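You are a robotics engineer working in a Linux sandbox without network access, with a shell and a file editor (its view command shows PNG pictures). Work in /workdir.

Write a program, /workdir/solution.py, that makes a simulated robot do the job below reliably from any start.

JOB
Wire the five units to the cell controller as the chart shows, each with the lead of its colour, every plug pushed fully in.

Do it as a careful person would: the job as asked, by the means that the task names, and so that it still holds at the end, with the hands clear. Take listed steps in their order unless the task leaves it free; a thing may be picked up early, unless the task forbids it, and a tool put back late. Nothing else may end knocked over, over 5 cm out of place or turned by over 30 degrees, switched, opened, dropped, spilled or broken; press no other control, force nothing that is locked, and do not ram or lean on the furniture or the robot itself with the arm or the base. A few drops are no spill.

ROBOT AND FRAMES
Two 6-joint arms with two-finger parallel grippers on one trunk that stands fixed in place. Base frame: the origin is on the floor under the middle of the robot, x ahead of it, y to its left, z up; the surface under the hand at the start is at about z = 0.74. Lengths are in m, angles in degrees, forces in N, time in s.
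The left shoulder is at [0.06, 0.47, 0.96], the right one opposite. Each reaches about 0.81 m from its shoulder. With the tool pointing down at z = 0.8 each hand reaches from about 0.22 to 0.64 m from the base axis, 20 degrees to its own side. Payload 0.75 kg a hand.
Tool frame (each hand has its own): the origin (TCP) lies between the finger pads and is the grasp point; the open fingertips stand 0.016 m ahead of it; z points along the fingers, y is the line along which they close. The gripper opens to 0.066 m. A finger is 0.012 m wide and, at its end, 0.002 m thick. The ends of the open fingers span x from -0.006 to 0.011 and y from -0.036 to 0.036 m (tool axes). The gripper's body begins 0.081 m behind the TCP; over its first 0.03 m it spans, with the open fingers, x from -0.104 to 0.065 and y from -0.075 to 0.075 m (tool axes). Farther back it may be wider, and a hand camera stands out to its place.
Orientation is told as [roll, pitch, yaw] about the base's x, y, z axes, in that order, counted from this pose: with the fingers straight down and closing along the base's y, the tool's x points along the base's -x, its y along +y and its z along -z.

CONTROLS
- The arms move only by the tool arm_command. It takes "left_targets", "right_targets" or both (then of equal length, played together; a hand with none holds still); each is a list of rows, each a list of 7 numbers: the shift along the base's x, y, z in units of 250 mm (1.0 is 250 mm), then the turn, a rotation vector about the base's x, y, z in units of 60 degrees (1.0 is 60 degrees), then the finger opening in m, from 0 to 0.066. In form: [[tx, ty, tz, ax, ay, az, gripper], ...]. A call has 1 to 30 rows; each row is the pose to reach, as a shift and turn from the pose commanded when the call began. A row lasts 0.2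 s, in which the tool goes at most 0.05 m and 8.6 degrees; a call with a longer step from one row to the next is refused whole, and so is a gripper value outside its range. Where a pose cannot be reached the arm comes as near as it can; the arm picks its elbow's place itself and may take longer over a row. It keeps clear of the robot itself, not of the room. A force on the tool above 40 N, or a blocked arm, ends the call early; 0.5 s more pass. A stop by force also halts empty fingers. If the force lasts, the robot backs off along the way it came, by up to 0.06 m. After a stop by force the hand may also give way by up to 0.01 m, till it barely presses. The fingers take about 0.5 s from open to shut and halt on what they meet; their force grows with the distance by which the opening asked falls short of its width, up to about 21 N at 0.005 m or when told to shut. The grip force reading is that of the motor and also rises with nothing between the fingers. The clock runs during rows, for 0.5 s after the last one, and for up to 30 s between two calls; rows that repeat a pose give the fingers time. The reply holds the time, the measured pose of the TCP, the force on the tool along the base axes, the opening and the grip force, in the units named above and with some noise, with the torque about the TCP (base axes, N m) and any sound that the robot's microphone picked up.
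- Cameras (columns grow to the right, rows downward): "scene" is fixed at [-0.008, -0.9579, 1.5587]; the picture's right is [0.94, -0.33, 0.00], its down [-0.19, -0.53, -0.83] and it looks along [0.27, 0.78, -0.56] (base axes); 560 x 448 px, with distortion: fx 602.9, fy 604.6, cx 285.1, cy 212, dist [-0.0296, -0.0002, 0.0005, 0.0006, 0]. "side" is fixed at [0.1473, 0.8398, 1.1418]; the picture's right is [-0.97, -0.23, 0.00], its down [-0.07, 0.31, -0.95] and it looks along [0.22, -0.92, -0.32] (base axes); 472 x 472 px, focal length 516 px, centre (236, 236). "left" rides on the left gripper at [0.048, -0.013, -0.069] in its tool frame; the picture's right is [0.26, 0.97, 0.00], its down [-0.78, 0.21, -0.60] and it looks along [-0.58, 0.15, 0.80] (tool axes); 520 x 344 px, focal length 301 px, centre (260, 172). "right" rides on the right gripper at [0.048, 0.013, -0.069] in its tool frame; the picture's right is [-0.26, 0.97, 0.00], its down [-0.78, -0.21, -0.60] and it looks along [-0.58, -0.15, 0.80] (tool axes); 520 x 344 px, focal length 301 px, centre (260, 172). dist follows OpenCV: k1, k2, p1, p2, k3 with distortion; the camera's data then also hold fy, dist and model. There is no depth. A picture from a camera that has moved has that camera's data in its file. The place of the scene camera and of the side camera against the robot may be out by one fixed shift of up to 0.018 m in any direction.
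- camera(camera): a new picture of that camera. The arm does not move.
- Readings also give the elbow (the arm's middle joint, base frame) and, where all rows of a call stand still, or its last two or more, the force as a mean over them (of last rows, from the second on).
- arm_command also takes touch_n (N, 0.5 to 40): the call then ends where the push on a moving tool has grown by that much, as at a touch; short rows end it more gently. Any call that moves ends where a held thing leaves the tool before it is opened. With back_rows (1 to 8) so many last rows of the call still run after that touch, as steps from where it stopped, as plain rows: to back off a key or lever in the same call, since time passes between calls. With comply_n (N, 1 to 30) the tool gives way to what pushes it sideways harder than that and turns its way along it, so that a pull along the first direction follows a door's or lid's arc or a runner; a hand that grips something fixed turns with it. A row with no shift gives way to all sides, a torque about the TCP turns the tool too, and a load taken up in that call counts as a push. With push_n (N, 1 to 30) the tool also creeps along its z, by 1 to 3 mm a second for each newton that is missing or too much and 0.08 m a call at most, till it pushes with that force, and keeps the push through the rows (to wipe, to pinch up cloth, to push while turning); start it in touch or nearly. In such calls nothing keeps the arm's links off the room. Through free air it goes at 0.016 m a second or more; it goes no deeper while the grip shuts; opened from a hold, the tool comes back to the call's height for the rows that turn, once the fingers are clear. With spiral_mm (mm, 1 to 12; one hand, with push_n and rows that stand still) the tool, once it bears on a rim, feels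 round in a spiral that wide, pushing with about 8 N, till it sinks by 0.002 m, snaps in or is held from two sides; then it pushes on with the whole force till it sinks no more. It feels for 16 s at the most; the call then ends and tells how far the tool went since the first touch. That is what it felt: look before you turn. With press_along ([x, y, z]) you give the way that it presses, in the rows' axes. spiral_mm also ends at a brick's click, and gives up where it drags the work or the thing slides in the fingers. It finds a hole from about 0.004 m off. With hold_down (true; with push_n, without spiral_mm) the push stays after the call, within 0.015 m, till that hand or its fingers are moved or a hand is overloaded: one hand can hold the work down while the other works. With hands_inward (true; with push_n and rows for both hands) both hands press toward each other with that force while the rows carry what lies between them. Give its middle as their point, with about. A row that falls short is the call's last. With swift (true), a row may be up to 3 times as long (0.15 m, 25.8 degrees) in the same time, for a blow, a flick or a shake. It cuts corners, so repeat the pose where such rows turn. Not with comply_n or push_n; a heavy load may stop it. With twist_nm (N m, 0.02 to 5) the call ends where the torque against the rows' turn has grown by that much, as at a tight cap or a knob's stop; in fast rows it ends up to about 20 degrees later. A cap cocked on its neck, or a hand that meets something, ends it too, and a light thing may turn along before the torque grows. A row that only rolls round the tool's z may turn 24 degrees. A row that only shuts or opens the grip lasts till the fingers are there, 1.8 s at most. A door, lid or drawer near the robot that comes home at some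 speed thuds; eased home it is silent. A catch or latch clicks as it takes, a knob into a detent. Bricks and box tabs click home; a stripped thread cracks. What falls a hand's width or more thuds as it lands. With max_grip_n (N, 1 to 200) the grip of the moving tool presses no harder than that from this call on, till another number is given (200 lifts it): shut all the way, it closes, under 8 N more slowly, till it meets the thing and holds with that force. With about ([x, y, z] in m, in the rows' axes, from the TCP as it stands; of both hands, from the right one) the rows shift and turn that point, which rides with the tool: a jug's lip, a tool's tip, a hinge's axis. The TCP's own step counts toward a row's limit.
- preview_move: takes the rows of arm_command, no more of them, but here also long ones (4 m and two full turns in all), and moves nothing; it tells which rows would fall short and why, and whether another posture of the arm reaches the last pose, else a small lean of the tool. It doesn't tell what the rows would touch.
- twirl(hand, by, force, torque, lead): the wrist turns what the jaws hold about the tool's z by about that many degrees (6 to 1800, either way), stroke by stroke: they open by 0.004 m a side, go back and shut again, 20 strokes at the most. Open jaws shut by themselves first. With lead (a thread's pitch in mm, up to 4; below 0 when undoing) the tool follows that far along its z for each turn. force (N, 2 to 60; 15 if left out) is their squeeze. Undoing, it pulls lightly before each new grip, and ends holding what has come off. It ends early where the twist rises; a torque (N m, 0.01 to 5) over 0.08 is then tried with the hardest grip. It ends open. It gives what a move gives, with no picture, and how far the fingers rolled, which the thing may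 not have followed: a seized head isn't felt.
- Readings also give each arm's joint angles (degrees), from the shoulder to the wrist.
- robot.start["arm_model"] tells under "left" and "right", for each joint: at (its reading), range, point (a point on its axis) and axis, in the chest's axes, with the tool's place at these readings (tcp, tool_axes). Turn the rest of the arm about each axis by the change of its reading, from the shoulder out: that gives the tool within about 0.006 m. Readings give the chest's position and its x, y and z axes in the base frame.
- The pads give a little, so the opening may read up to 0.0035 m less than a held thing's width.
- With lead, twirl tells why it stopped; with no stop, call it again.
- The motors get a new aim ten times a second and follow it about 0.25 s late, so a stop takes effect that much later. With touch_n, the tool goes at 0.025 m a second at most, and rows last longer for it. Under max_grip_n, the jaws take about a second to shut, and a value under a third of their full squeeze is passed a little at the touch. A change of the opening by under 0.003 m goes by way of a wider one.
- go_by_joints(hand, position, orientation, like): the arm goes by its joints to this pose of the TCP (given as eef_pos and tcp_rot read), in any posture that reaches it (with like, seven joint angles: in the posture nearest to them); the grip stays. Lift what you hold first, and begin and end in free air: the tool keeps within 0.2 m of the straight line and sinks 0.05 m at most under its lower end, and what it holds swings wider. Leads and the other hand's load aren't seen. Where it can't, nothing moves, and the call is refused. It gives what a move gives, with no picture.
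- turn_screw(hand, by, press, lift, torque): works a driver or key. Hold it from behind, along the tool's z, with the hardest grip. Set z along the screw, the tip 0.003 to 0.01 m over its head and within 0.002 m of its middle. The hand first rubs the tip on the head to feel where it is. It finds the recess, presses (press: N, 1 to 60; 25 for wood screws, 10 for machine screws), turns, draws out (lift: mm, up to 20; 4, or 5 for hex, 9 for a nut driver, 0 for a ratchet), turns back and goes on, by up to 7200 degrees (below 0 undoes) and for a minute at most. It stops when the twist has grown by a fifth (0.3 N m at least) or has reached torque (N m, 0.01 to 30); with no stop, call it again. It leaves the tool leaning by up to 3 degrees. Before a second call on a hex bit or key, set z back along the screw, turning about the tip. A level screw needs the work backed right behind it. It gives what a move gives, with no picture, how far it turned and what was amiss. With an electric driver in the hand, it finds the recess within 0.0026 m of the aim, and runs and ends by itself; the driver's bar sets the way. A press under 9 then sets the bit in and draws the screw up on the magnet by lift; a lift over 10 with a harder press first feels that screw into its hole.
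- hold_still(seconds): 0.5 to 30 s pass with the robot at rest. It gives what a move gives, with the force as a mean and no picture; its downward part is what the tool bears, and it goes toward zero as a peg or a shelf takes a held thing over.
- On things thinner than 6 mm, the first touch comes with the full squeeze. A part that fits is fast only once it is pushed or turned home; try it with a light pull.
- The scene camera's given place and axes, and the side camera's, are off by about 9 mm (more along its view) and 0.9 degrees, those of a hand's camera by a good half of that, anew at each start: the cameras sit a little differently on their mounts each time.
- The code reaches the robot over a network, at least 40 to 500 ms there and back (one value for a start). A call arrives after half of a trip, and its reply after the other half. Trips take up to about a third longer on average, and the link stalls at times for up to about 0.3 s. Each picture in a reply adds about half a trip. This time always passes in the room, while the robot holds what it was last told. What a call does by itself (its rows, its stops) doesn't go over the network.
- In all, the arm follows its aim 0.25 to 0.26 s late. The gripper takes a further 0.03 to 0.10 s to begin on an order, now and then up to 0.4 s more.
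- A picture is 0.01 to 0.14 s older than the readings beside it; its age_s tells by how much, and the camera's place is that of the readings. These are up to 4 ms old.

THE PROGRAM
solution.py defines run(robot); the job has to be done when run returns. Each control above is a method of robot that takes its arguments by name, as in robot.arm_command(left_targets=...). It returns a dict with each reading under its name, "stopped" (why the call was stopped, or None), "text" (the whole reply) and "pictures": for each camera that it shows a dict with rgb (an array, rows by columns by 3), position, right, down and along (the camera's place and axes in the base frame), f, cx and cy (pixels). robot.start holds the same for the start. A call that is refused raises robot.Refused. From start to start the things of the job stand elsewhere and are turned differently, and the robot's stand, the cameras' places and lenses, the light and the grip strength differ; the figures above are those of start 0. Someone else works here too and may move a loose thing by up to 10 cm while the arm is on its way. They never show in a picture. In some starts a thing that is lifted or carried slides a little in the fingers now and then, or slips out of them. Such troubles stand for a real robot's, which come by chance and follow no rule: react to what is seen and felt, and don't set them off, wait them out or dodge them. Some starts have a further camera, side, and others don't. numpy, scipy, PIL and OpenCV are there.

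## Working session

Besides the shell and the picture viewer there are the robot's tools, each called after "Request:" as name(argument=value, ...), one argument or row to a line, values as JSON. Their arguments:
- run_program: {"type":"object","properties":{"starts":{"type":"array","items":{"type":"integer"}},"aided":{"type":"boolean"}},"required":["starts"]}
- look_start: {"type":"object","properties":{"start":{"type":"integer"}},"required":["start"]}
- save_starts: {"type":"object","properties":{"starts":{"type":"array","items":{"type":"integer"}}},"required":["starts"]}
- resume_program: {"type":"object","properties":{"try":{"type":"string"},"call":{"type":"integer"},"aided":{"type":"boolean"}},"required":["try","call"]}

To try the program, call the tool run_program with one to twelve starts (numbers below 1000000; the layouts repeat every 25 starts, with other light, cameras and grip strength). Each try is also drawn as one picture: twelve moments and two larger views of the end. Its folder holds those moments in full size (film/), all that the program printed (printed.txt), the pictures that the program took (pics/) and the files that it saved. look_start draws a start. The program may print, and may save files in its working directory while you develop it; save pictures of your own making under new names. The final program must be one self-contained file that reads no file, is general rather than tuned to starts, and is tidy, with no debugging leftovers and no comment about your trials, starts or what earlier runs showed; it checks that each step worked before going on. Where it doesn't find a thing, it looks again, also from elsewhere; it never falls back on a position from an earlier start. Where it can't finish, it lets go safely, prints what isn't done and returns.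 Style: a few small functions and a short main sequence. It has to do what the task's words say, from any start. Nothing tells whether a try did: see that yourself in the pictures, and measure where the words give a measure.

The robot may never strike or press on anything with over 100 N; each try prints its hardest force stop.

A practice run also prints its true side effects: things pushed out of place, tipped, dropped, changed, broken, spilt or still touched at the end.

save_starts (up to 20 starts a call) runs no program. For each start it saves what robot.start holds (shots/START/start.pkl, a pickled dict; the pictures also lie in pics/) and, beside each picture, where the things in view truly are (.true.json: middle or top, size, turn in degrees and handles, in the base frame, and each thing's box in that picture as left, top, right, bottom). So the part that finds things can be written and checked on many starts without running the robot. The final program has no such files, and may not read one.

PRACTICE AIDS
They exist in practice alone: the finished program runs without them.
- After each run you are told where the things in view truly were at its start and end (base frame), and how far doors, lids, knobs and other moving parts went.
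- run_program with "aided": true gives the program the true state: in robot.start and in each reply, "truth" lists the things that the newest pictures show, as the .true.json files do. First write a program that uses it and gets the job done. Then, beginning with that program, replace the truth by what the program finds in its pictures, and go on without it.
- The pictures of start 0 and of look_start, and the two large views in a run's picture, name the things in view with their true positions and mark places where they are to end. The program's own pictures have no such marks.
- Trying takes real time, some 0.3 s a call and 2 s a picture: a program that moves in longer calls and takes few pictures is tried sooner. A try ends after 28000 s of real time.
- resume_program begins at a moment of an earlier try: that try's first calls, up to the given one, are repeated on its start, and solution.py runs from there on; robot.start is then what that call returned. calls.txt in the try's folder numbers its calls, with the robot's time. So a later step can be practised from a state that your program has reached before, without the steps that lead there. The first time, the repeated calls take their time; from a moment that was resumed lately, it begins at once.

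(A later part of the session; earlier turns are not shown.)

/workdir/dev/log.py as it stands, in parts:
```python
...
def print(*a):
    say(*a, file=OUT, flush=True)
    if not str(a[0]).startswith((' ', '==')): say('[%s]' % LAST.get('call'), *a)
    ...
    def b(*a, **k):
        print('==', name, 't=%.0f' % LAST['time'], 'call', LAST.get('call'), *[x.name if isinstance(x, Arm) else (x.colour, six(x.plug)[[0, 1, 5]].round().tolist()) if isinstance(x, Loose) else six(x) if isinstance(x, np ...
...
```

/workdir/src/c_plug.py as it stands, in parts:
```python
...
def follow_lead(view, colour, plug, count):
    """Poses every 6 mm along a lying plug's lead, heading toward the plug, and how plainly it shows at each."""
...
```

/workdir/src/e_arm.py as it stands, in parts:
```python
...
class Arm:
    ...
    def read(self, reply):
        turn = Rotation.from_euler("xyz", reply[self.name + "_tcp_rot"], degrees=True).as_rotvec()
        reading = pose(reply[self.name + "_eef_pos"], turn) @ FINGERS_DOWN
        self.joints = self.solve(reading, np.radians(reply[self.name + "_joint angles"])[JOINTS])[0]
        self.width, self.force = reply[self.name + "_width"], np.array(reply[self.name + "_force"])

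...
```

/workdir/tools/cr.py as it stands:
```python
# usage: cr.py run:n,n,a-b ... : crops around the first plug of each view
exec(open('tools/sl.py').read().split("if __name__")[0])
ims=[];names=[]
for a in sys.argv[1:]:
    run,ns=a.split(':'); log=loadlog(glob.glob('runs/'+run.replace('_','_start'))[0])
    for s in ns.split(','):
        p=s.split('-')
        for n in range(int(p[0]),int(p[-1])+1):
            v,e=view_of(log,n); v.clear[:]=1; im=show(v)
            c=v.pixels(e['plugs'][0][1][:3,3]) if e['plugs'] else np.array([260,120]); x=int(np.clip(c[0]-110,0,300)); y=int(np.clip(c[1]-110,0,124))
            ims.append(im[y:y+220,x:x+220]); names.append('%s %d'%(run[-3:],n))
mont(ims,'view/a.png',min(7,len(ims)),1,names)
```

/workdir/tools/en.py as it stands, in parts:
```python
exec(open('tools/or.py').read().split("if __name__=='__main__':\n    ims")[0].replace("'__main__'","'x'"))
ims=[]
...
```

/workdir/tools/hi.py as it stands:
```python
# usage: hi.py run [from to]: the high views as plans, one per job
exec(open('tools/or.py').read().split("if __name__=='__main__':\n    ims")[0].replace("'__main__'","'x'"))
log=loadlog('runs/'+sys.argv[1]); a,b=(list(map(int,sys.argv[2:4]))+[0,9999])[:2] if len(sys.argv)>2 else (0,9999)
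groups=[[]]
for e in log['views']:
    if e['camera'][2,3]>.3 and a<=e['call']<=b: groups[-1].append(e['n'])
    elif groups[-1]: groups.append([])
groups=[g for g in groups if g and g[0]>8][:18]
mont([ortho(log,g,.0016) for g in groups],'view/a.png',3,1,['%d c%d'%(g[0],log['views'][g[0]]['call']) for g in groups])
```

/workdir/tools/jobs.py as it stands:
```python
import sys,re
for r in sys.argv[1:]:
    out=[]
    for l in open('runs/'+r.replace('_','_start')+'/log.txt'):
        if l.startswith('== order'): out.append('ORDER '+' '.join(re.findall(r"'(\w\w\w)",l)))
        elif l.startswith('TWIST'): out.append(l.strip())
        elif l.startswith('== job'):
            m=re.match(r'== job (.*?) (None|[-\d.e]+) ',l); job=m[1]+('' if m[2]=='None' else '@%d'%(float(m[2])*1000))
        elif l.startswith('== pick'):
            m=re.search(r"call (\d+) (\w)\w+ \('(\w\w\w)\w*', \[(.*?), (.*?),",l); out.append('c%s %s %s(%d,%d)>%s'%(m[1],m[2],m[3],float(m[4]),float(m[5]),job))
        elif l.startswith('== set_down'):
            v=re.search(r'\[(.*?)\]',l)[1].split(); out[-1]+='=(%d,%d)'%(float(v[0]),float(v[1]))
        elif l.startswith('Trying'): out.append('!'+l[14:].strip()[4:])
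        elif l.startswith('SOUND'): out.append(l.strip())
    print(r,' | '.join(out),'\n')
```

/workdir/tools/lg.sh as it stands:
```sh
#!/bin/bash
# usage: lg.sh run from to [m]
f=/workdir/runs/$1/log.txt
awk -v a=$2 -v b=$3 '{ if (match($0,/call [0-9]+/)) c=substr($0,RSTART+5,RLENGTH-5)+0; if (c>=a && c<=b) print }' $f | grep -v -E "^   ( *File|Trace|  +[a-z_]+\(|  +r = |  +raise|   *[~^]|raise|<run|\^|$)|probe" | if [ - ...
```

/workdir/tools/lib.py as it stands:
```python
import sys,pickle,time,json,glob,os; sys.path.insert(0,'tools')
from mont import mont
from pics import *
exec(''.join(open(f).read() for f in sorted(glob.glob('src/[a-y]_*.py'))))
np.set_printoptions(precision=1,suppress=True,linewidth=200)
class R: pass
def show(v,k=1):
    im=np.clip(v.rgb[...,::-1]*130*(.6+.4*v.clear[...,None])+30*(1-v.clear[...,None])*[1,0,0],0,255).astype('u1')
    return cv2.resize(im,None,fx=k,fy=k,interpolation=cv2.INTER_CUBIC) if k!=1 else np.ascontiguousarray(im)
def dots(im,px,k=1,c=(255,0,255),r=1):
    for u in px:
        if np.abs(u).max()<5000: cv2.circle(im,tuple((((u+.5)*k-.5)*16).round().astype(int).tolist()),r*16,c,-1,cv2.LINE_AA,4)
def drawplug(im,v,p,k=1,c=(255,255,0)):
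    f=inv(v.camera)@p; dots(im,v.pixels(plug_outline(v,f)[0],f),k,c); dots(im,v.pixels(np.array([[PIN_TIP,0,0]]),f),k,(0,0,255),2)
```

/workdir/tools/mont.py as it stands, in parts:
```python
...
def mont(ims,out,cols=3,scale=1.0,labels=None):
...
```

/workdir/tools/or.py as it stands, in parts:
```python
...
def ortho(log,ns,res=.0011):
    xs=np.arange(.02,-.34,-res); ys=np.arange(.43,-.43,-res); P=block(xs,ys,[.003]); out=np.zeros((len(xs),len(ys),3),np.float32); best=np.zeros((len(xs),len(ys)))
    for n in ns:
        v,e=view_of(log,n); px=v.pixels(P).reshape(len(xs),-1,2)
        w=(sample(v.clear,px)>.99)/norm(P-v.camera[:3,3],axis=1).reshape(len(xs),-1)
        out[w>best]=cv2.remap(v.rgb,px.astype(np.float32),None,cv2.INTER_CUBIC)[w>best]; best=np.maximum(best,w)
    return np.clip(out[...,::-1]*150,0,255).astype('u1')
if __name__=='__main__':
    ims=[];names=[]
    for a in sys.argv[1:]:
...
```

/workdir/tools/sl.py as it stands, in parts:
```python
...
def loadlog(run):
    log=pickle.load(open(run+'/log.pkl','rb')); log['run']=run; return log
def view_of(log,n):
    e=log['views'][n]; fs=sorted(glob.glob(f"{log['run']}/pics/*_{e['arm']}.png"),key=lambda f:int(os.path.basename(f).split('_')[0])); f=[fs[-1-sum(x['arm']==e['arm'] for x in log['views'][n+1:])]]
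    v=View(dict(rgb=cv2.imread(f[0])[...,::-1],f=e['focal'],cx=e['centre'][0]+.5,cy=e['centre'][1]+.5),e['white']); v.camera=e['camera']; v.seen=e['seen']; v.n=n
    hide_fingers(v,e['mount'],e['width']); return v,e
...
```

View /workdir/view/a.png

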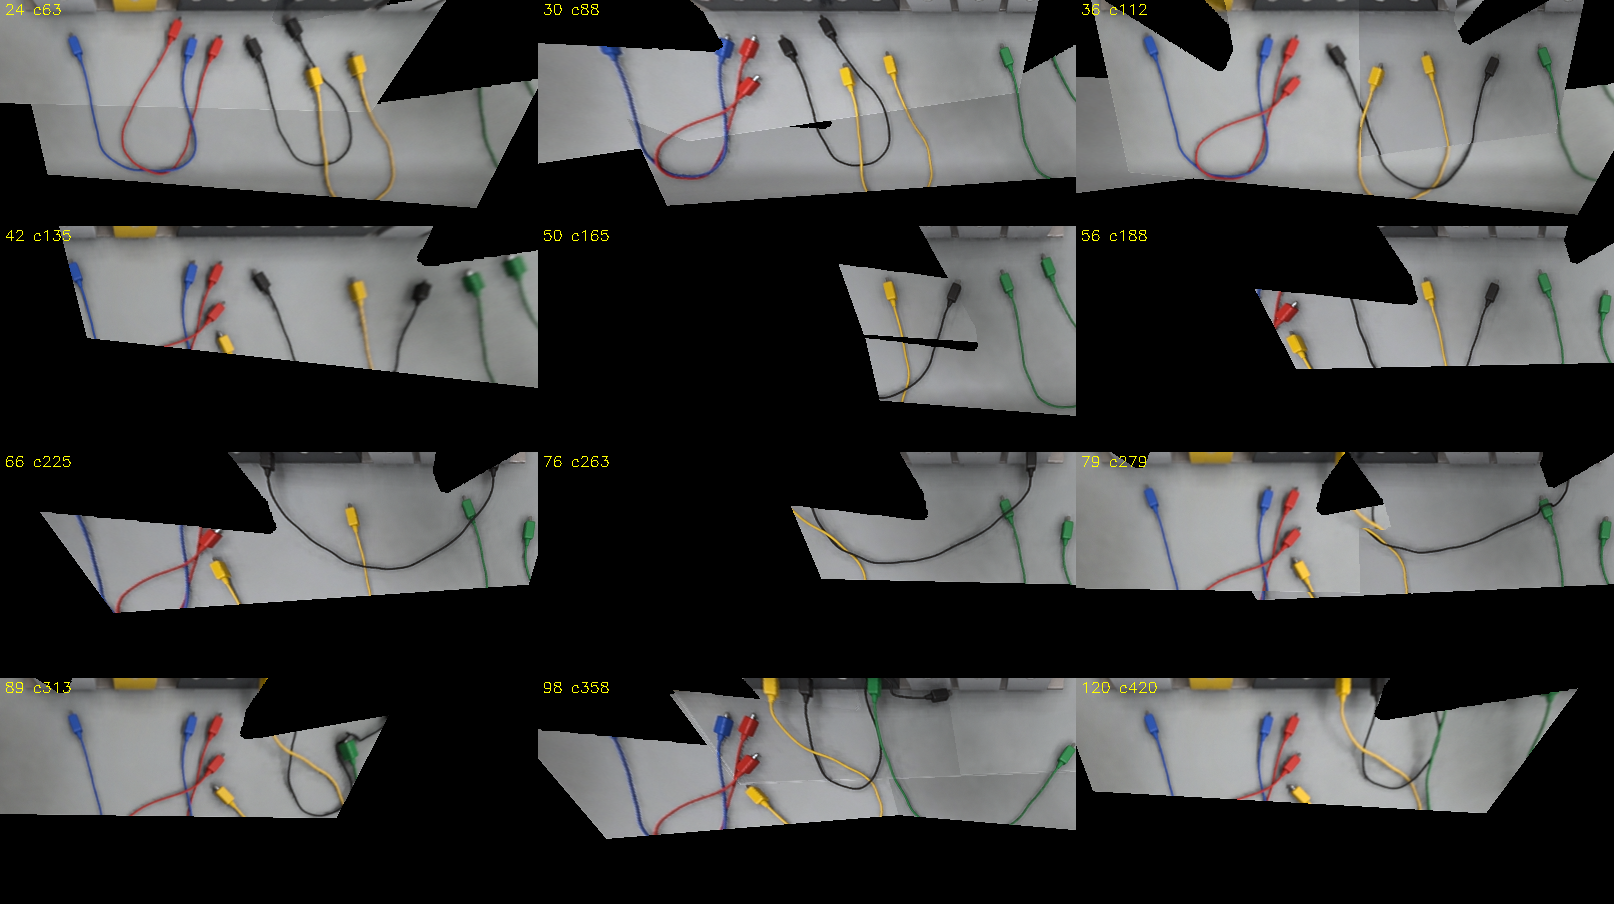

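```bash
cd /workdir && tools/lg.sh 023_start193 263 312 | cut -c1-170 | head -70; python tools/cr.py 023_193:76-87
```

```text
 look 76 r call 263 seen 2 corr [ 0.7  0.2  0.9 -0.1 -0.2  0.1] w 65.9
   survey green (-107 -414 -9) 0.52 (-73 -319 20) 0.59
== job OUT 3 None loose red(-119 90 -42) red(-58 87 -25) yel(-169 73 27) gre(-73 -319 20) gre(-107 -414 -9) blu(-55 308 20) blu(-58 126 -15)
== pick t=467 call 263 right ('green', [-73.0, -319.0, 20.0]) 17 0
 look 77 r call 265 seen 1 corr [-0.4 -0.  -0.5 -0.1  0.1  0. ] w 32.0
   lying green [ -71.7 -318.1    7.1   -0.8    0.5   20.3] tip [ -49.2 -309.8    6.8] 0.75 d [ 1.7  0.6 -0.4 -0.7  0.7  0.1]
 look 78 r call 269 seen 1 corr [-0.7 -0.2  0.  -0.1  0.  -0. ] w 31.8
   lying green [ -72.  -318.4    7.8   -2.6    4.8   19.6] tip [ -49.4 -310.4    5.6] 0.80 d [-0.3 -0.2  0.3 -1.7  5.2 -0.6]
Trying again: the green plug could not be gripped
== recover t=490 call 276
== next_job t=490 call 276
 look 79 l call 279 seen 1 corr [ 0.2  0.6 -0.2  0.  -0.   0. ] w 66.0
   survey red (-58 87 -25) 0.71 (-119 87 -39) 0.74
   survey yellow (-169 71 27) 0.54
   survey blue (-58 126 -15) 0.75 (-55 308 20) 0.79
 look 80 r call 281 seen 4 corr [-0.2  0.3  0.2  0.2 -0.1 -0.1] w 66.2
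   survey red (-119 90 -43) 0.72
   survey yellow (-169 73 29) 0.76
   survey green (-107 -413 -9) 0.51 (-72 -321 21) 0.60
== job OUT 3 None loose red(-119 87 -39) red(-58 87 -25) yel(-169 73 29) gre(-72 -321 21) gre(-107 -413 -9) blu(-55 308 20) blu(-58 126 -15)
== pick t=500 call 281 right ('green', [-73.0, -321.0, 21.0]) 17 1
 look 81 r call 283 seen 1 corr [ 0.4  0.  -0.2 -0.   0.2 -0. ] w 32.0
   lying green [ -71.1 -319.7    7.1   -1.1    0.4   20.2] tip [ -48.5 -311.4    6.8] 0.79 d [ 1.9  0.7 -0.4 -1.   0.6 -0.9]
 look 82 r call 287 seen 1 corr [-0.4 -0.1  0.3 -0.   0.   0. ] w 31.6
   lying green [ -65.5 -329.8    3.7   27.5    1.5   14.9] tip [ -42.3 -323.7    4.6] 0.72 d [  1.7 -11.4  -3.8  27.2  -3.3  -5. ]
 look 83 r call 293 seen 0 corr [-0.1 -0.3 -0.1 -0.1  0.1 -0. ] w 15.3
   held green [ -85.6 -337.1   44.6    0.1    2.7   13.4] tip [ -62.3 -331.6   43.5] 0.79 d [-5.1 -1.1  0.7  0.5  2.4 -0.9]
== draw_out t=524 call 293 right green -7
== plug_in t=524 call 293 right OUT 3 17 0
SOUND pop
 look 84 r call 295 seen 1 corr [ 0.7 -0.1 -0.   0.1 -0.1  0.1] w 15.3
   held green [ -61.8 -126.8   42.1   -0.5   -0.5   -0.6] tip [ -37.8 -127.1   42.3] 0.85 d [-0.4  0.2  0.5 -0.   1.2  0.1]
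== set_down t=528 call 295 right green [ -90.  -125.     7.5    0.     0.     0. ]
 look 85 r call 297 seen 1 corr [-0.1 -0.  -0.   0.  -0.  -0.1] w 15.4
   held green [ -90.2 -124.3   40.6    0.5    0.6   -0.4] tip [ -66.2 -124.5   40.3] 0.76 d [-0.4  0.   0.3 -0.3  1.  -0.5]
Trying again: the green plug did not go into OUT 3
== recover t=541 call 302
== check_sockets t=541 call 302
 look 86 l call 305 seen 6 corr [-0.2 -0.3 -0.2  0.1  0.  -0.1] w 66.0
   seated yellow [-14.7  25.   41.7  20.8   1.2  -0.9] tip [ 9.3 24.7 41.2] 0.87 d [-0.7 -0.   0.   0.8  1.  -1.1]
 look 87 r call 308 seen 8 corr [-0.1  0.1 -0.2  0.  -0.1  0.1] w 66.3
   seated black [-14.2 -25.1  41.6  10.    0.4   1. ] tip [  9.8 -24.7  41.5] 0.78 d [-0.2 -0.1 -0.1  0.   0.4  0.9]
 look 88 r call 310 seen 4 corr [ 0.2 -0.3  0.2 -0.1 -0.1  0. ] w 66.3
CHECKED 0 ['SUPPLY', 'STOP', '24 V', 'IN 1', 'OUT 3', 'DOOR', 'LAMP', 'HORN'] {'OUT 1': 9.8, 'HORN': 10.0, 'IN 2': 9.3}
== next_job t=557 call 310
```

View /workdir/view/a.png

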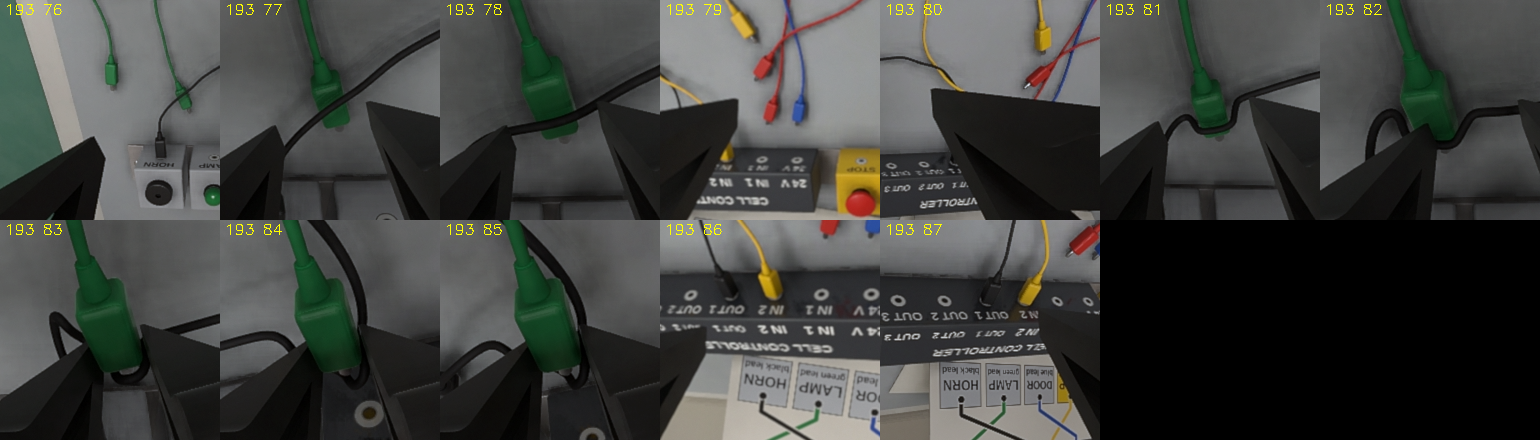

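```bash
cd /workdir && cat tools/or.py tools/cr.py; cat > /tmp/t.py <<'E'
exec(open('tools/or.py').read().split("if __name__=='__main__':\n    ims")[0].replace("'__main__'","'x'"))
import re
ims=[];lab=[]
for r in ['193','184','190','175','179','187']:
    log=loadlog('runs/023_start'+r)
    for l in open('runs/023_start%s/log.txt'%r):
        if l.startswith('TWIST'):
            n=int(l.split()[2]); im=ortho(log,[n],.0007); ims.append(im); lab.append(r+' '+l.strip()[6:])
print(ims[0].shape)
pickle.dump((ims,lab),open('/tmp/i.pkl','wb'))
E
python /tmp/t.py
```

```text
# usage: or.py run:n1,n2 run:n ...
exec(open('tools/sl.py').read().split("if __name__")[0])
def ortho(log,ns,res=.0011):
    xs=np.arange(.02,-.34,-res); ys=np.arange(.43,-.43,-res); P=block(xs,ys,[.003]); out=np.zeros((len(xs),len(ys),3),np.float32); best=np.zeros((len(xs),len(ys)))
    for n in ns:
        v,e=view_of(log,n); px=v.pixels(P).reshape(len(xs),-1,2)
        w=(sample(v.clear,px)>.99)/norm(P-v.camera[:3,3],axis=1).reshape(len(xs),-1)
        out[w>best]=cv2.remap(v.rgb,px.astype(np.float32),None,cv2.INTER_CUBIC)[w>best]; best=np.maximum(best,w)
    return np.clip(out[...,::-1]*150,0,255).astype('u1')
if __name__=='__main__':
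    ims=[];names=[]
    for a in sys.argv[1:]:
        run,ns=a.split(':'); log=loadlog(glob.glob('runs/'+run+'*')[0])
        if ns=='s':
            ns=[]
            for e in log['views']:
                if any(p[3]=='lying' for p in e['plugs']): break
                if any(p[3]=='survey' for p in e['plugs']): ns.append(e['n'])
        else: ns=list(map(int,ns.split(',')))
        ims.append(ortho(log,ns)); names.append(a[4:])
    mont(ims,'view/a.png',2,1,names)
# usage: cr.py run:n,n,a-b ... : crops around the first plug of each view
exec(open('tools/sl.py').read().split("if __name__")[0])
ims=[];names=[]
for a in sys.argv[1:]:
    run,ns=a.split(':'); log=loadlog(glob.glob('runs/'+run.replace('_','_start'))[0])
    for s in ns.split(','):
        p=s.split('-')
        for n in range(int(p[0]),int(p[-1])+1):
            v,e=view_of(log,n); v.clear[:]=1; im=show(v)
            c=v.pixels(e['plugs'][0][1][:3,3]) if e['plugs'] else np.array([260,120]); x=int(np.clip(c[0]-110,0,300)); y=int(np.clip(c[1]-110,0,124))
            ims.append(im[y:y+220,x:x+220]); names.append('%s %d'%(run[-3:],n))
mont(ims,'view/a.png',min(7,len(ims)),1,names)
(515, 1229, 3)
```

```bash
cd /workdir && cat > /tmp/t.py <<'E'
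exec(open('tools/sl.py').read().split("if __name__")[0])
import re
ims=[];lab=[]
for r in ['193','184','190','175','179']:
    log=loadlog('runs/023_start'+r)
    for l in open('runs/023_start%s/log.txt'%r):
        if l.startswith('TWIST'):
            n=int(l.split()[2]); v,e=view_of(log,n); v.clear[:]=1
            im=np.clip(v.rgb[...,::-1]*150,0,255).astype('u1')[:260,110:410]
            ims.append(cv2.resize(im[::-1,::-1],None,fx=1.8,fy=1.8,interpolation=cv2.INTER_CUBIC)); lab.append(r+' '+l.strip()[6:])
mont(ims,'view/a.png',3,1,lab)
E
python /tmp/t.py
```

```text
(no output)
```

View /workdir/view/a.png

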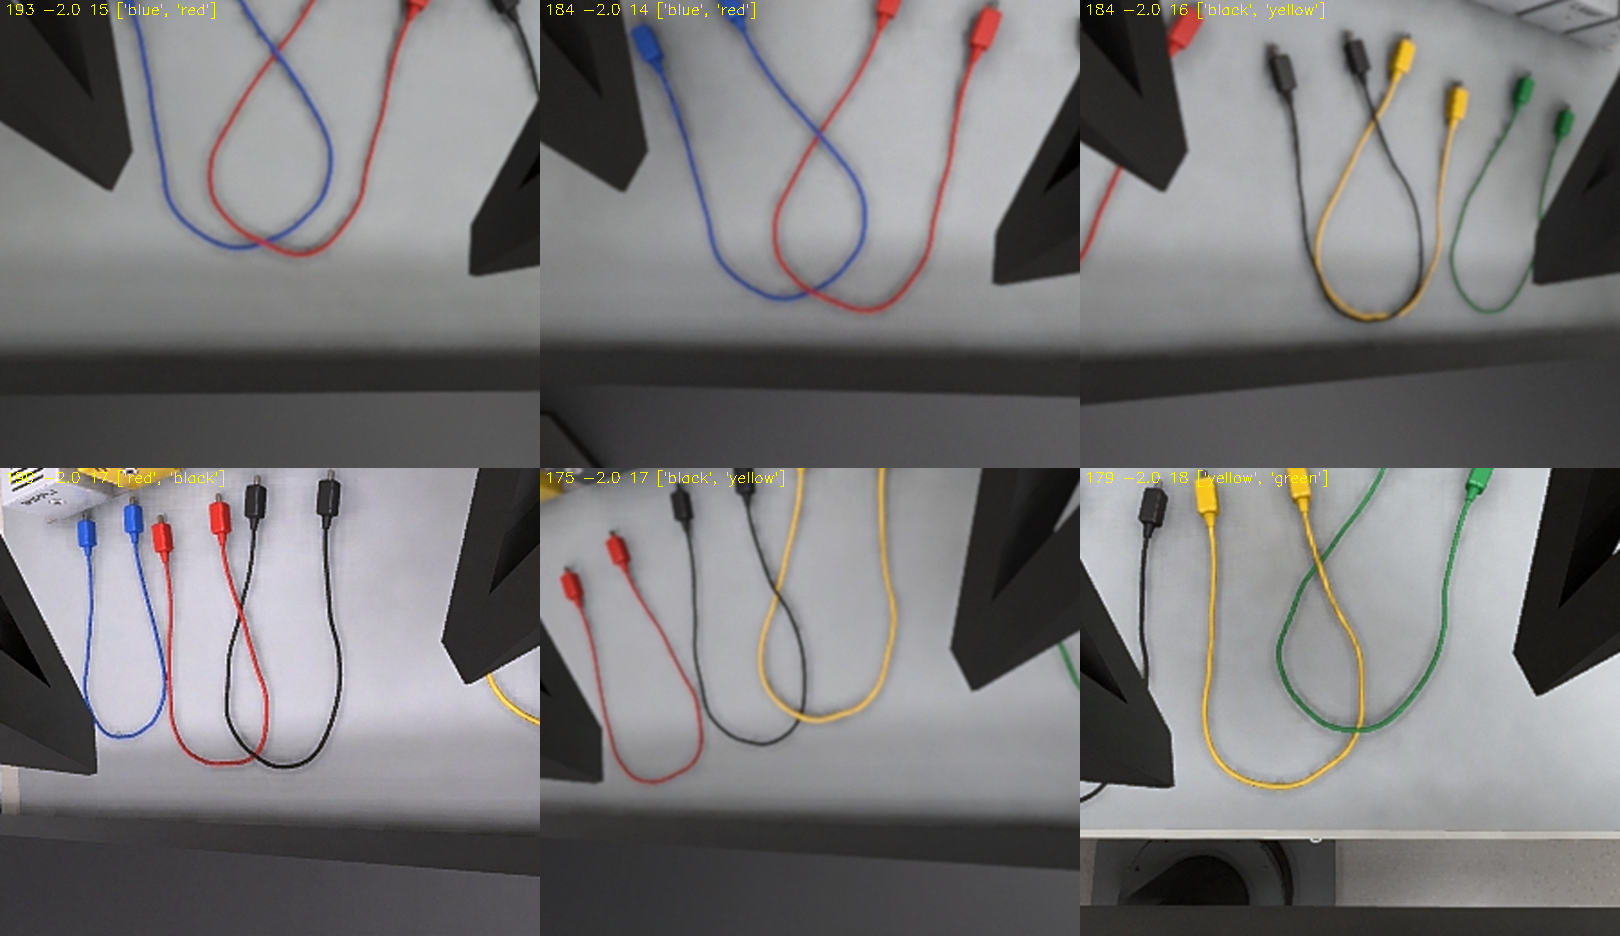

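```bash
cd /workdir && python tools/hi.py 023_start184; cp view/a.png view/b.png; cat tools/en.py; python tools/en.py 023_start184 023_start183 023_start179 023_start180
```

```text
exec(open('tools/or.py').read().split("if __name__=='__main__':\n    ims")[0].replace("'__main__'","'x'"))
ims=[]
for r in sys.argv[1:]:
    log=loadlog('runs/'+r); n=len(log['views']); ims.append(ortho(log,range(n-4,n),.0009))
mont(ims,'view/a.png',2,1,sys.argv[1:])
```

View /workdir/view/b.png

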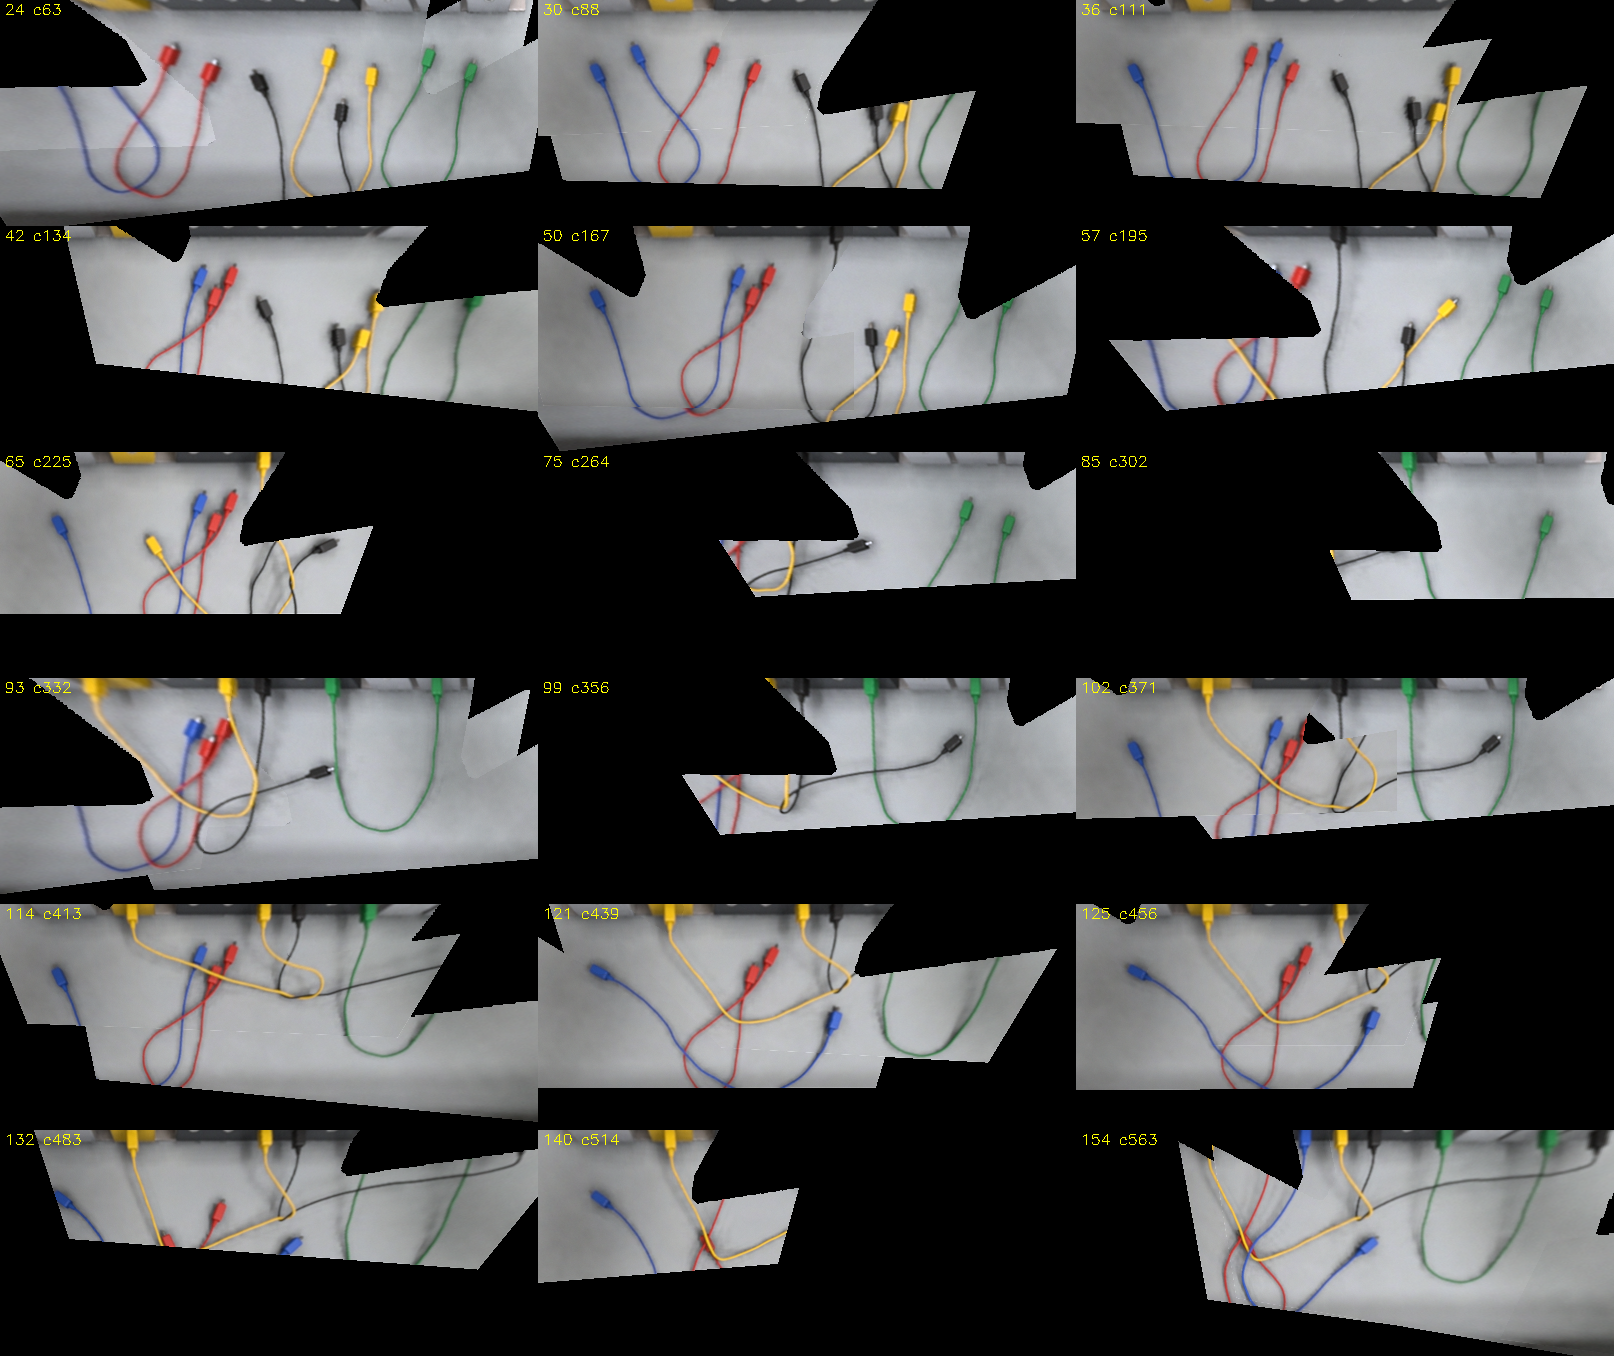

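```bash
cd /workdir && python tools/jobs.py 018_134 | cut -c1-900; cat > /tmp/t.py <<'E'
exec(open('tools/or.py').read().split("if __name__=='__main__':\n    ims")[0].replace("'__main__'","'x'"))
log=loadlog('runs/023_start184'); v,e=view_of(log,16)
im=np.clip(v.rgb[...,::-1]*150,0,255).astype('u1')[60:130,210:300]
a=cv2.resize(im[::-1,::-1],None,fx=8,fy=8,interpolation=cv2.INTER_CUBIC)
log=loadlog('runs/018_start134'); n=len(log['views']); b=ortho(log,range(n-4,n),.001)
H=max(a.shape[0],b.shape[0]); pad=lambda x:np.pad(x,((0,H-x.shape[0]),(0,0),(0,0)))
cv2.imwrite('view/a.png',np.hstack([pad(a),pad(b)]))
E
python /tmp/t.py; ls runs/018_start134
```

```text
018_134 ORDER yel gre bla blu red | c40 l bla(-113,10)>OUT@1000 | c69 l red(-98,86)>24 V | c117 l yel(-75,-100)>STOP@84=(-170,71) | c139 l yel(-95,-162)>IN@2000 | c183 l yel(-171,72)>STOP | c213 r gre(-75,-255)>OUT@3000 | c243 r gre(-98,-322)>LAMP | c273 r bla(-87,-47)>HORN | c306 l blu(-69,269)>DOOR@15=(-170,-27) | c327 l blu(-94,335)>IN@1000 | c356 r blu(-167,-22)>DOOR=(-110,-200) | !blue plug did not go into DOOR | c439 r blu(-105,-197)>DOOR | c497 l red(-72,157)>SUPPLY 

calls.txt
film
film.png
log.pkl
log.txt
pics
printed.txt
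solution.py
```

View /workdir/view/a.png

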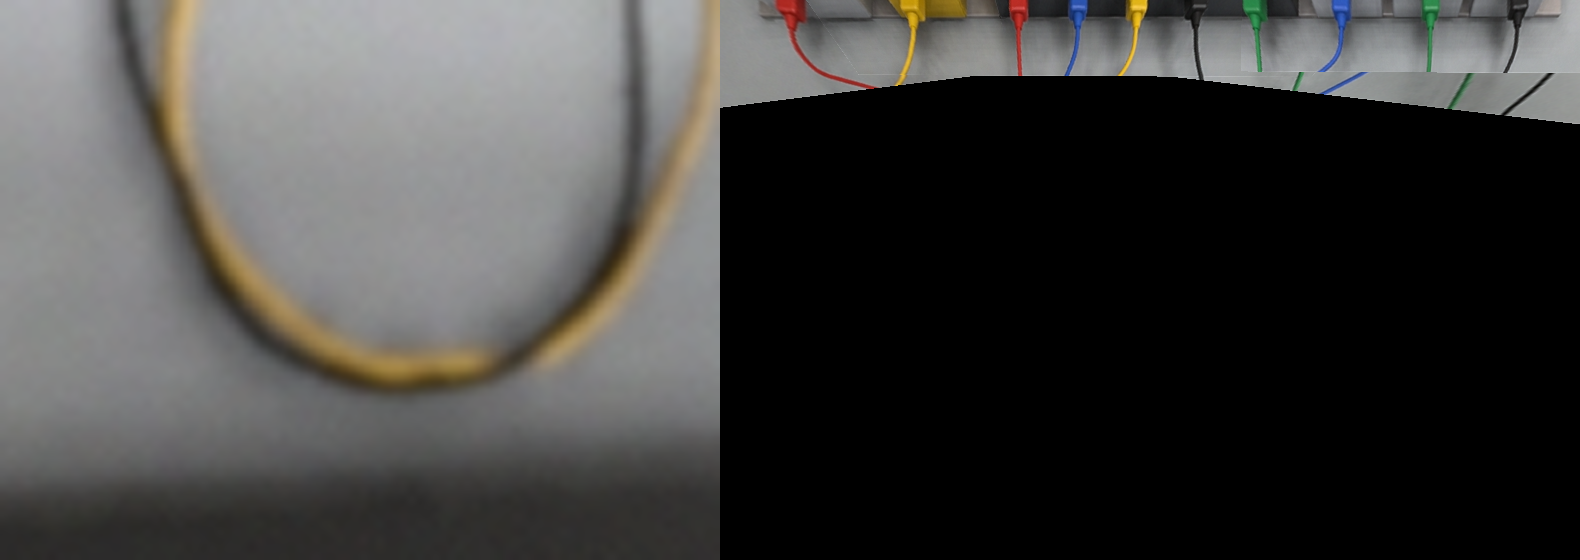

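```bash
cd /workdir && sed -n 1,100p src/b_view.py; cat tools/sl.py | head -30; grep -il "twist" runs/*/log.txt | wc -l
```

```text
# ---------------------------------------------------------------- pictures

class View:
    """A hand camera's picture, with the camera's pose in the bench frame."""

    def __init__(self, picture, white):
        self.rgb = (picture["rgb"] / white).astype(np.float32)
        self.hue, saturation, self.bright = cv2.split(
            cv2.cvtColor(cv2.GaussianBlur(self.rgb, (0, 0), 0.8), cv2.COLOR_RGB2HSV))
        self.tint = saturation * self.bright / (self.bright + 0.1)
        self.focal = picture["f"]
        self.centre = np.array([picture["cx"], picture["cy"]]) - 0.5
        self.clear = np.ones(self.rgb.shape[:2], np.float32)
        self.camera = np.eye(4)
        self.seen = []

    def pixels(self, points, frame=None):
        """Where points show; frame leads from their frame to the camera's."""
        local = apply(inv(self.camera) if frame is None else frame, points)
        return local[..., :2] / np.maximum(local[..., 2:], 0.005) * self.focal + self.centre

    def matrix(self):
        """The 3 x 4 matrix that projects points of the bench frame."""
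        return np.c_[np.diag([self.focal, self.focal, 1])[:, :2], np.r_[self.centre, 1]] @ inv(self.camera)[:3]

    def normals(self, marks, frame):
        points, along = marks[:, :3], marks[:, 3:]
        step = self.pixels(points + 1e-4 * along, frame) - self.pixels(points, frame)
        return step[:, ::-1] * (1, -1) / (norm(step, axis=1)[:, None] + 1e-9)

    def tone(self, colour):
        """An image that is high on a lead of this colour, evened out for shade."""
        return self.rgb @ np.float32(COLOURS[colour]) / (cv2.blur(self.bright, (31, 31)) + 0.15)

    @lru_cache(maxsize=10)
    def likeness(self, colour):
        """How much each pixel looks like a lead of this colour, from 0 to 1."""
        size = int(0.04 * self.focal / max(self.camera[2, 3], 0.09))
        if colour == "black":
            around = cv2.morphologyEx(self.bright, cv2.MORPH_CLOSE, np.ones((size, size), np.uint8))
            return ramp(self.bright / (around + 0.02), 0.72, 0.52) * ramp(self.tint, 0.3, 0.2)
        chroma = self.tint * (self.bright + 0.1) * (abs((self.hue - HUES[colour] + 180) % 360 - 180) < 26)
        peak = cv2.dilate(chroma, np.ones((size // 4, size // 4), np.uint8))
        return ramp(chroma / (peak + 0.01), 0.3, 0.55) * ramp(self.tint, 0.12, 0.22)

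    def others(self, colour, among=COLOURS):
        """How much each pixel looks like a lead of another colour."""
        images = [self.likeness(name) for name in among if name != colour]
        return np.max(images, 0) * (ramp(self.tint, 0.22, 0.3) if colour == "black" else 1)

    @lru_cache(maxsize=2)
    def covered(self, colour):
        """Where other coloured leads show, also where their colour blends with this one."""
        own, others, patch = self.likeness(colour), self.others(colour, HUES), np.ones((7, 7))
        blend = cv2.morphologyEx(np.maximum(own, others), cv2.MORPH_CLOSE, patch) - own
        return np.maximum(others, np.minimum(blend, cv2.dilate(others, patch, iterations=2)))


def camera_pose(picture):
    axes = np.transpose([picture[key] for key in ("right", "down", "along")])
    return pose(picture["position"], Rotation.from_matrix(axes).as_rotvec())


def ramp(values, low, high):
    return np.clip((values - low) / (high - low), 0, 1)


def sample(image, pixels):
    """Values of an image at pixels; zero outside it."""
    grid = np.clip(pixels, -1e4, 1e4).astype(np.float32).reshape(len(pixels), -1, 2)
    values = cv2.remap(image, grid, None, cv2.INTER_LINEAR)
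    return values.reshape(pixels.shape[:-1] + image.shape[2:])


def paint(image, pixels, value, margin=0):
    """Fill the convex hull of these pixels."""
    hull = cv2.convexHull(np.round(np.clip(pixels, -3000, 3000) * 8).astype(np.int32))
    cv2.fillConvexPoly(image, hull, value, shift=3)
    if margin:
        cv2.polylines(image, [hull], True, value, 2 * margin, shift=3)


def edge_offsets(view, image, pixels, normals, reach, falling):
    """Distance along each normal to the strongest edge, and how far to trust it."""
    steps = np.arange(-reach - 1.5, reach + 1.6, 0.5)
    line = pixels[:, None] + normals[:, None] * steps[:, None]
    slope = gaussian_filter1d(sample(image, line), 1.5, axis=1, order=1)
    strength = -slope if falling else norm(slope, axis=2)
    strength = strength * (sample(view.clear, line) > 0.99)
    before, top, after = strength[:, :-2], strength[:, 1:-1], strength[:, 2:]
    peaks = top * (top >= before) * (top >= after) * (np.minimum(before, after) > 0)
    best = (peaks * (1 - 0.4 * (steps[1:-1] / (reach + 0.5)) ** 2)).argmax(1)
    before, top, after = (values[np.arange(len(best)), best] for values in (before, peaks, after))
    offsets = steps[best + 1] + 0.25 * (before - after) / np.minimum(before - 2 * top + after, -1e-6)
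    return np.where(top > 0, offsets, 0), ramp(top, 0.008, 0.028)


def refine(view, frame_of, state, prior, cover, matches):
# usage: sl.py run  n1 n2 a-b ... [-c] (crop) 
exec(open('tools/lib.py').read())
def loadlog(run):
    log=pickle.load(open(run+'/log.pkl','rb')); log['run']=run; return log
def view_of(log,n):
    e=log['views'][n]; fs=sorted(glob.glob(f"{log['run']}/pics/*_{e['arm']}.png"),key=lambda f:int(os.path.basename(f).split('_')[0])); f=[fs[-1-sum(x['arm']==e['arm'] for x in log['views'][n+1:])]]
    v=View(dict(rgb=cv2.imread(f[0])[...,::-1],f=e['focal'],cx=e['centre'][0]+.5,cy=e['centre'][1]+.5),e['white']); v.camera=e['camera']; v.seen=e['seen']; v.n=n
    hide_fingers(v,e['mount'],e['width']); return v,e
if __name__=='__main__':
    run=glob.glob('runs/'+sys.argv[1]+'*')[0] if not os.path.isdir('runs/'+sys.argv[1]) else 'runs/'+sys.argv[1]
    log=loadlog(run); ns=[]; crop='-c' in sys.argv; raw='-r' in sys.argv
    for a in sys.argv[2:]:
        if a[0]!='-': p=a.split('-'); ns+=list(range(int(p[0]),min(int(p[-1])+1,len(log['views']))))
    ims=[]
    for n in ns:
        v,e=view_of(log,n); k=2 if crop else 1
        v.clear[:]=1; im=show(v,k)
        if not raw:
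            m=equipment_marks(list(SOCKETS),v.camera[:3,3])[0][:,:3]; dots(im,v.pixels(m[::2]),k)
            for c,p,f,*_ in e["plugs"]: drawplug(im,v,p,k)
        ims.append(im[:480,360:680] if crop else im)
    mont(ims,'view/a.png',min(len(ims),6 if crop else 3),1,ns)
36
```

```bash
cd /workdir && cat > tools/tw.py <<'E'
exec(open('tools/sl.py').read().split("if __name__")[0])
import re
def cases():
    for f in sorted(glob.glob('runs/0[12]*/log.txt')):
        L=[l for l in open(f) if l.lower().lstrip().startswith('twist')]
        if not L: continue
        try: log=loadlog(f[:-8])
        except Exception: continue
        for l in L:
            m=re.match(r"\s*\w+ (\S+) (\d+) \['(\w+)', '(\w+)'\]",l)
            if not m: continue
            n=int(m[2]); leads=[]
            for c,k in ((m[3],0),(m[4],-1)):
                ps=[]
                for e in log['views'][:n]:
                    for p in e['plugs']:
                        if p[0]==c and p[3]=='survey':
                            same=[q for q in ps if norm(q[1][:3,3]-p[1][:3,3])<.02]
                            if not any(q[2]>p[2] for q in same): ps=[q for q in ps if not any(q is s for s in same)]+[p]
                ps=sorted(sorted(ps,key=lambda p:-p[2])[:2],key=lambda p:p[1][1,3]); leads.append((c,ps[k][1]))
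            yield f[5:-8].replace('start',''),float(m[1]),view_of(log,n)[0],leads
if __name__=='__main__':
    D=[]
    for name,t,v,leads in cases():
        paths=[np.array([spot[:3, 3] for spot in (plug, *follow_lead(v, colour, plug, 74)[0])]) - (0, 0, 0.003) for colour, plug in leads]
        D.append(dict(name=name,t=t,n=v.n,leads=leads,paths=paths))
    pickle.dump(D,open('/tmp/tw.pkl','wb')); print(len(D))
    from collections import defaultdict
    T=defaultdict(list)
    for d in D: T[int(d['name'][4:])%25,d['leads'][0][0][:3],d['leads'][1][0][:3]].append('%d(%d,%d)'%(d['t'],*map(len,d['paths'])))
    for k in sorted(T): print(k,*T[k])
E
python tools/tw.py
```

```text
131
(0, 'bla', 'yel') -2(75,75)
(0, 'blu', 'red') 0(75,75)
(0, 'red', 'bla') 0(75,75)
(0, 'yel', 'gre') 0(75,75)
(1, 'bla', 'yel') 1(75,75)
(1, 'blu', 'red') 0(75,75)
(1, 'red', 'bla') 0(75,75)
(1, 'yel', 'gre') 0(75,75)
(2, 'bla', 'yel') 0(75,75) 0(75,75) 0(75,75) 0(75,75)
(2, 'blu', 'red') 2(75,75) 2(75,75) 2(75,75) 2(75,75)
(2, 'red', 'bla') 2(75,75) 2(75,51) 2(75,75) 2(75,50)
(2, 'yel', 'gre') 0(75,75) 0(75,75) 0(75,75) 0(75,75)
(3, 'blu', 'red') 0(75,75) 0(75,75)
(3, 'red', 'bla') 0(75,75) 0(75,75)
(4, 'bla', 'yel') 0(75,75) 0(75,75) 0(75,75) 0(75,75)
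(4, 'blu', 'red') -2(75,75) -2(75,75) -1(39,75) -1(39,75)
(4, 'red', 'bla') 0(75,75) 0(75,75) 0(75,75) 0(75,75)
(4, 'yel', 'gre') -2(75,75) -2(75,75) -2(75,75) -2(75,75)
(5, 'bla', 'yel') 0(75,75)
(5, 'blu', 'red') 0(75,75)
(5, 'red', 'bla') 0(75,75)
(5, 'yel', 'gre') 0(75,75)
(6, 'blu', 'red') 0(75,75)
(6, 'red', 'bla') 0(75,75)
(6, 'yel', 'gre') 0(75,75)
(7, 'bla', 'yel') 0(75,75)
(7, 'blu', 'red') 0(75,75)
(7, 'red', 'bla') 0(75,72)
(7, 'yel', 'gre') 0(75,75)
(8, 'bla', 'yel') 0(75,75) 0(75,75)
(8, 'blu', 'red') 0(75,75) 0(75,75)
(8, 'red', 'bla') 0(75,75) 0(75,75)
(8, 'yel', 'gre') 0(75,75) 0(75,75)
(9, 'bla', 'yel') -2(75,75)
(9, 'blu', 'red') -2(75,75)
(9, 'red', 'bla') 0(75,75)
(9, 'yel', 'gre') 0(75,75)
(10, 'bla', 'yel') 0(75,75)
(10, 'blu', 'red') 0(75,75)
(10, 'red', 'bla') 0(75,75)
(11, 'bla', 'yel') 0(75,75)
(11, 'blu', 'red') -1(75,75)
(11, 'red', 'bla') 0(75,75)
(11, 'yel', 'gre') 0(75,75)
(12, 'bla', 'yel') 2(75,75) 2(75,75)
(12, 'red', 'bla') 0(75,75) 0(75,75)
(12, 'yel', 'gre') 0(75,75) 0(75,75)
(13, 'bla', 'yel') 0(75,75) 0(75,75) 0(75,75)
(13, 'blu', 'red') 2(75,75) 2(75,75) 2(75,75)
(13, 'red', 'bla') 0(75,75) 0(75,75) 0(75,75)
(13, 'yel', 'gre') 0(75,75) 0(75,75) 0(75,75)
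(14, 'bla', 'yel') 0(75,75) 0(75,75)
(14, 'blu', 'red') 0(75,75) 0(75,75)
(14, 'red', 'bla') 0(75,75) 0(75,75)
(14, 'yel', 'gre') 0(75,75) 0(75,75)
(15, 'bla', 'yel') 0(75,75)
(15, 'blu', 'red') 0(75,75)
(15, 'red', 'bla') -2(75,75)
(15, 'yel', 'gre') 0(75,75)
(16, 'bla', 'yel') 0(75,75)
(16, 'blu', 'red') 0(75,75)
(16, 'red', 'bla') 0(75,75)
(16, 'yel', 'gre') 0(75,75)
(17, 'bla', 'yel') 0(75,75)
(17, 'blu', 'red') 2(75,75)
(17, 'red', 'bla') 0(75,75)
(17, 'yel', 'gre') 0(75,75)
(18, 'bla', 'yel') 0(75,1)
(18, 'blu', 'red') -2(75,75)
(18, 'red', 'bla') 0(75,75)
(23, 'blu', 'red') 0(75,75) 0(75,75)
(23, 'yel', 'gre') 0(75,75) 0(75,75)
(24, 'bla', 'yel') 0(75,75) 0(75,75) 0(75,75)
(24, 'blu', 'red') -3(75,75) -2(75,75) -2(75,75)
(24, 'red', 'bla') 0(75,75) 0(75,75) 0(75,75)
(24, 'yel', 'gre') 1(75,75) 1(75,75) -1(75,75)
```

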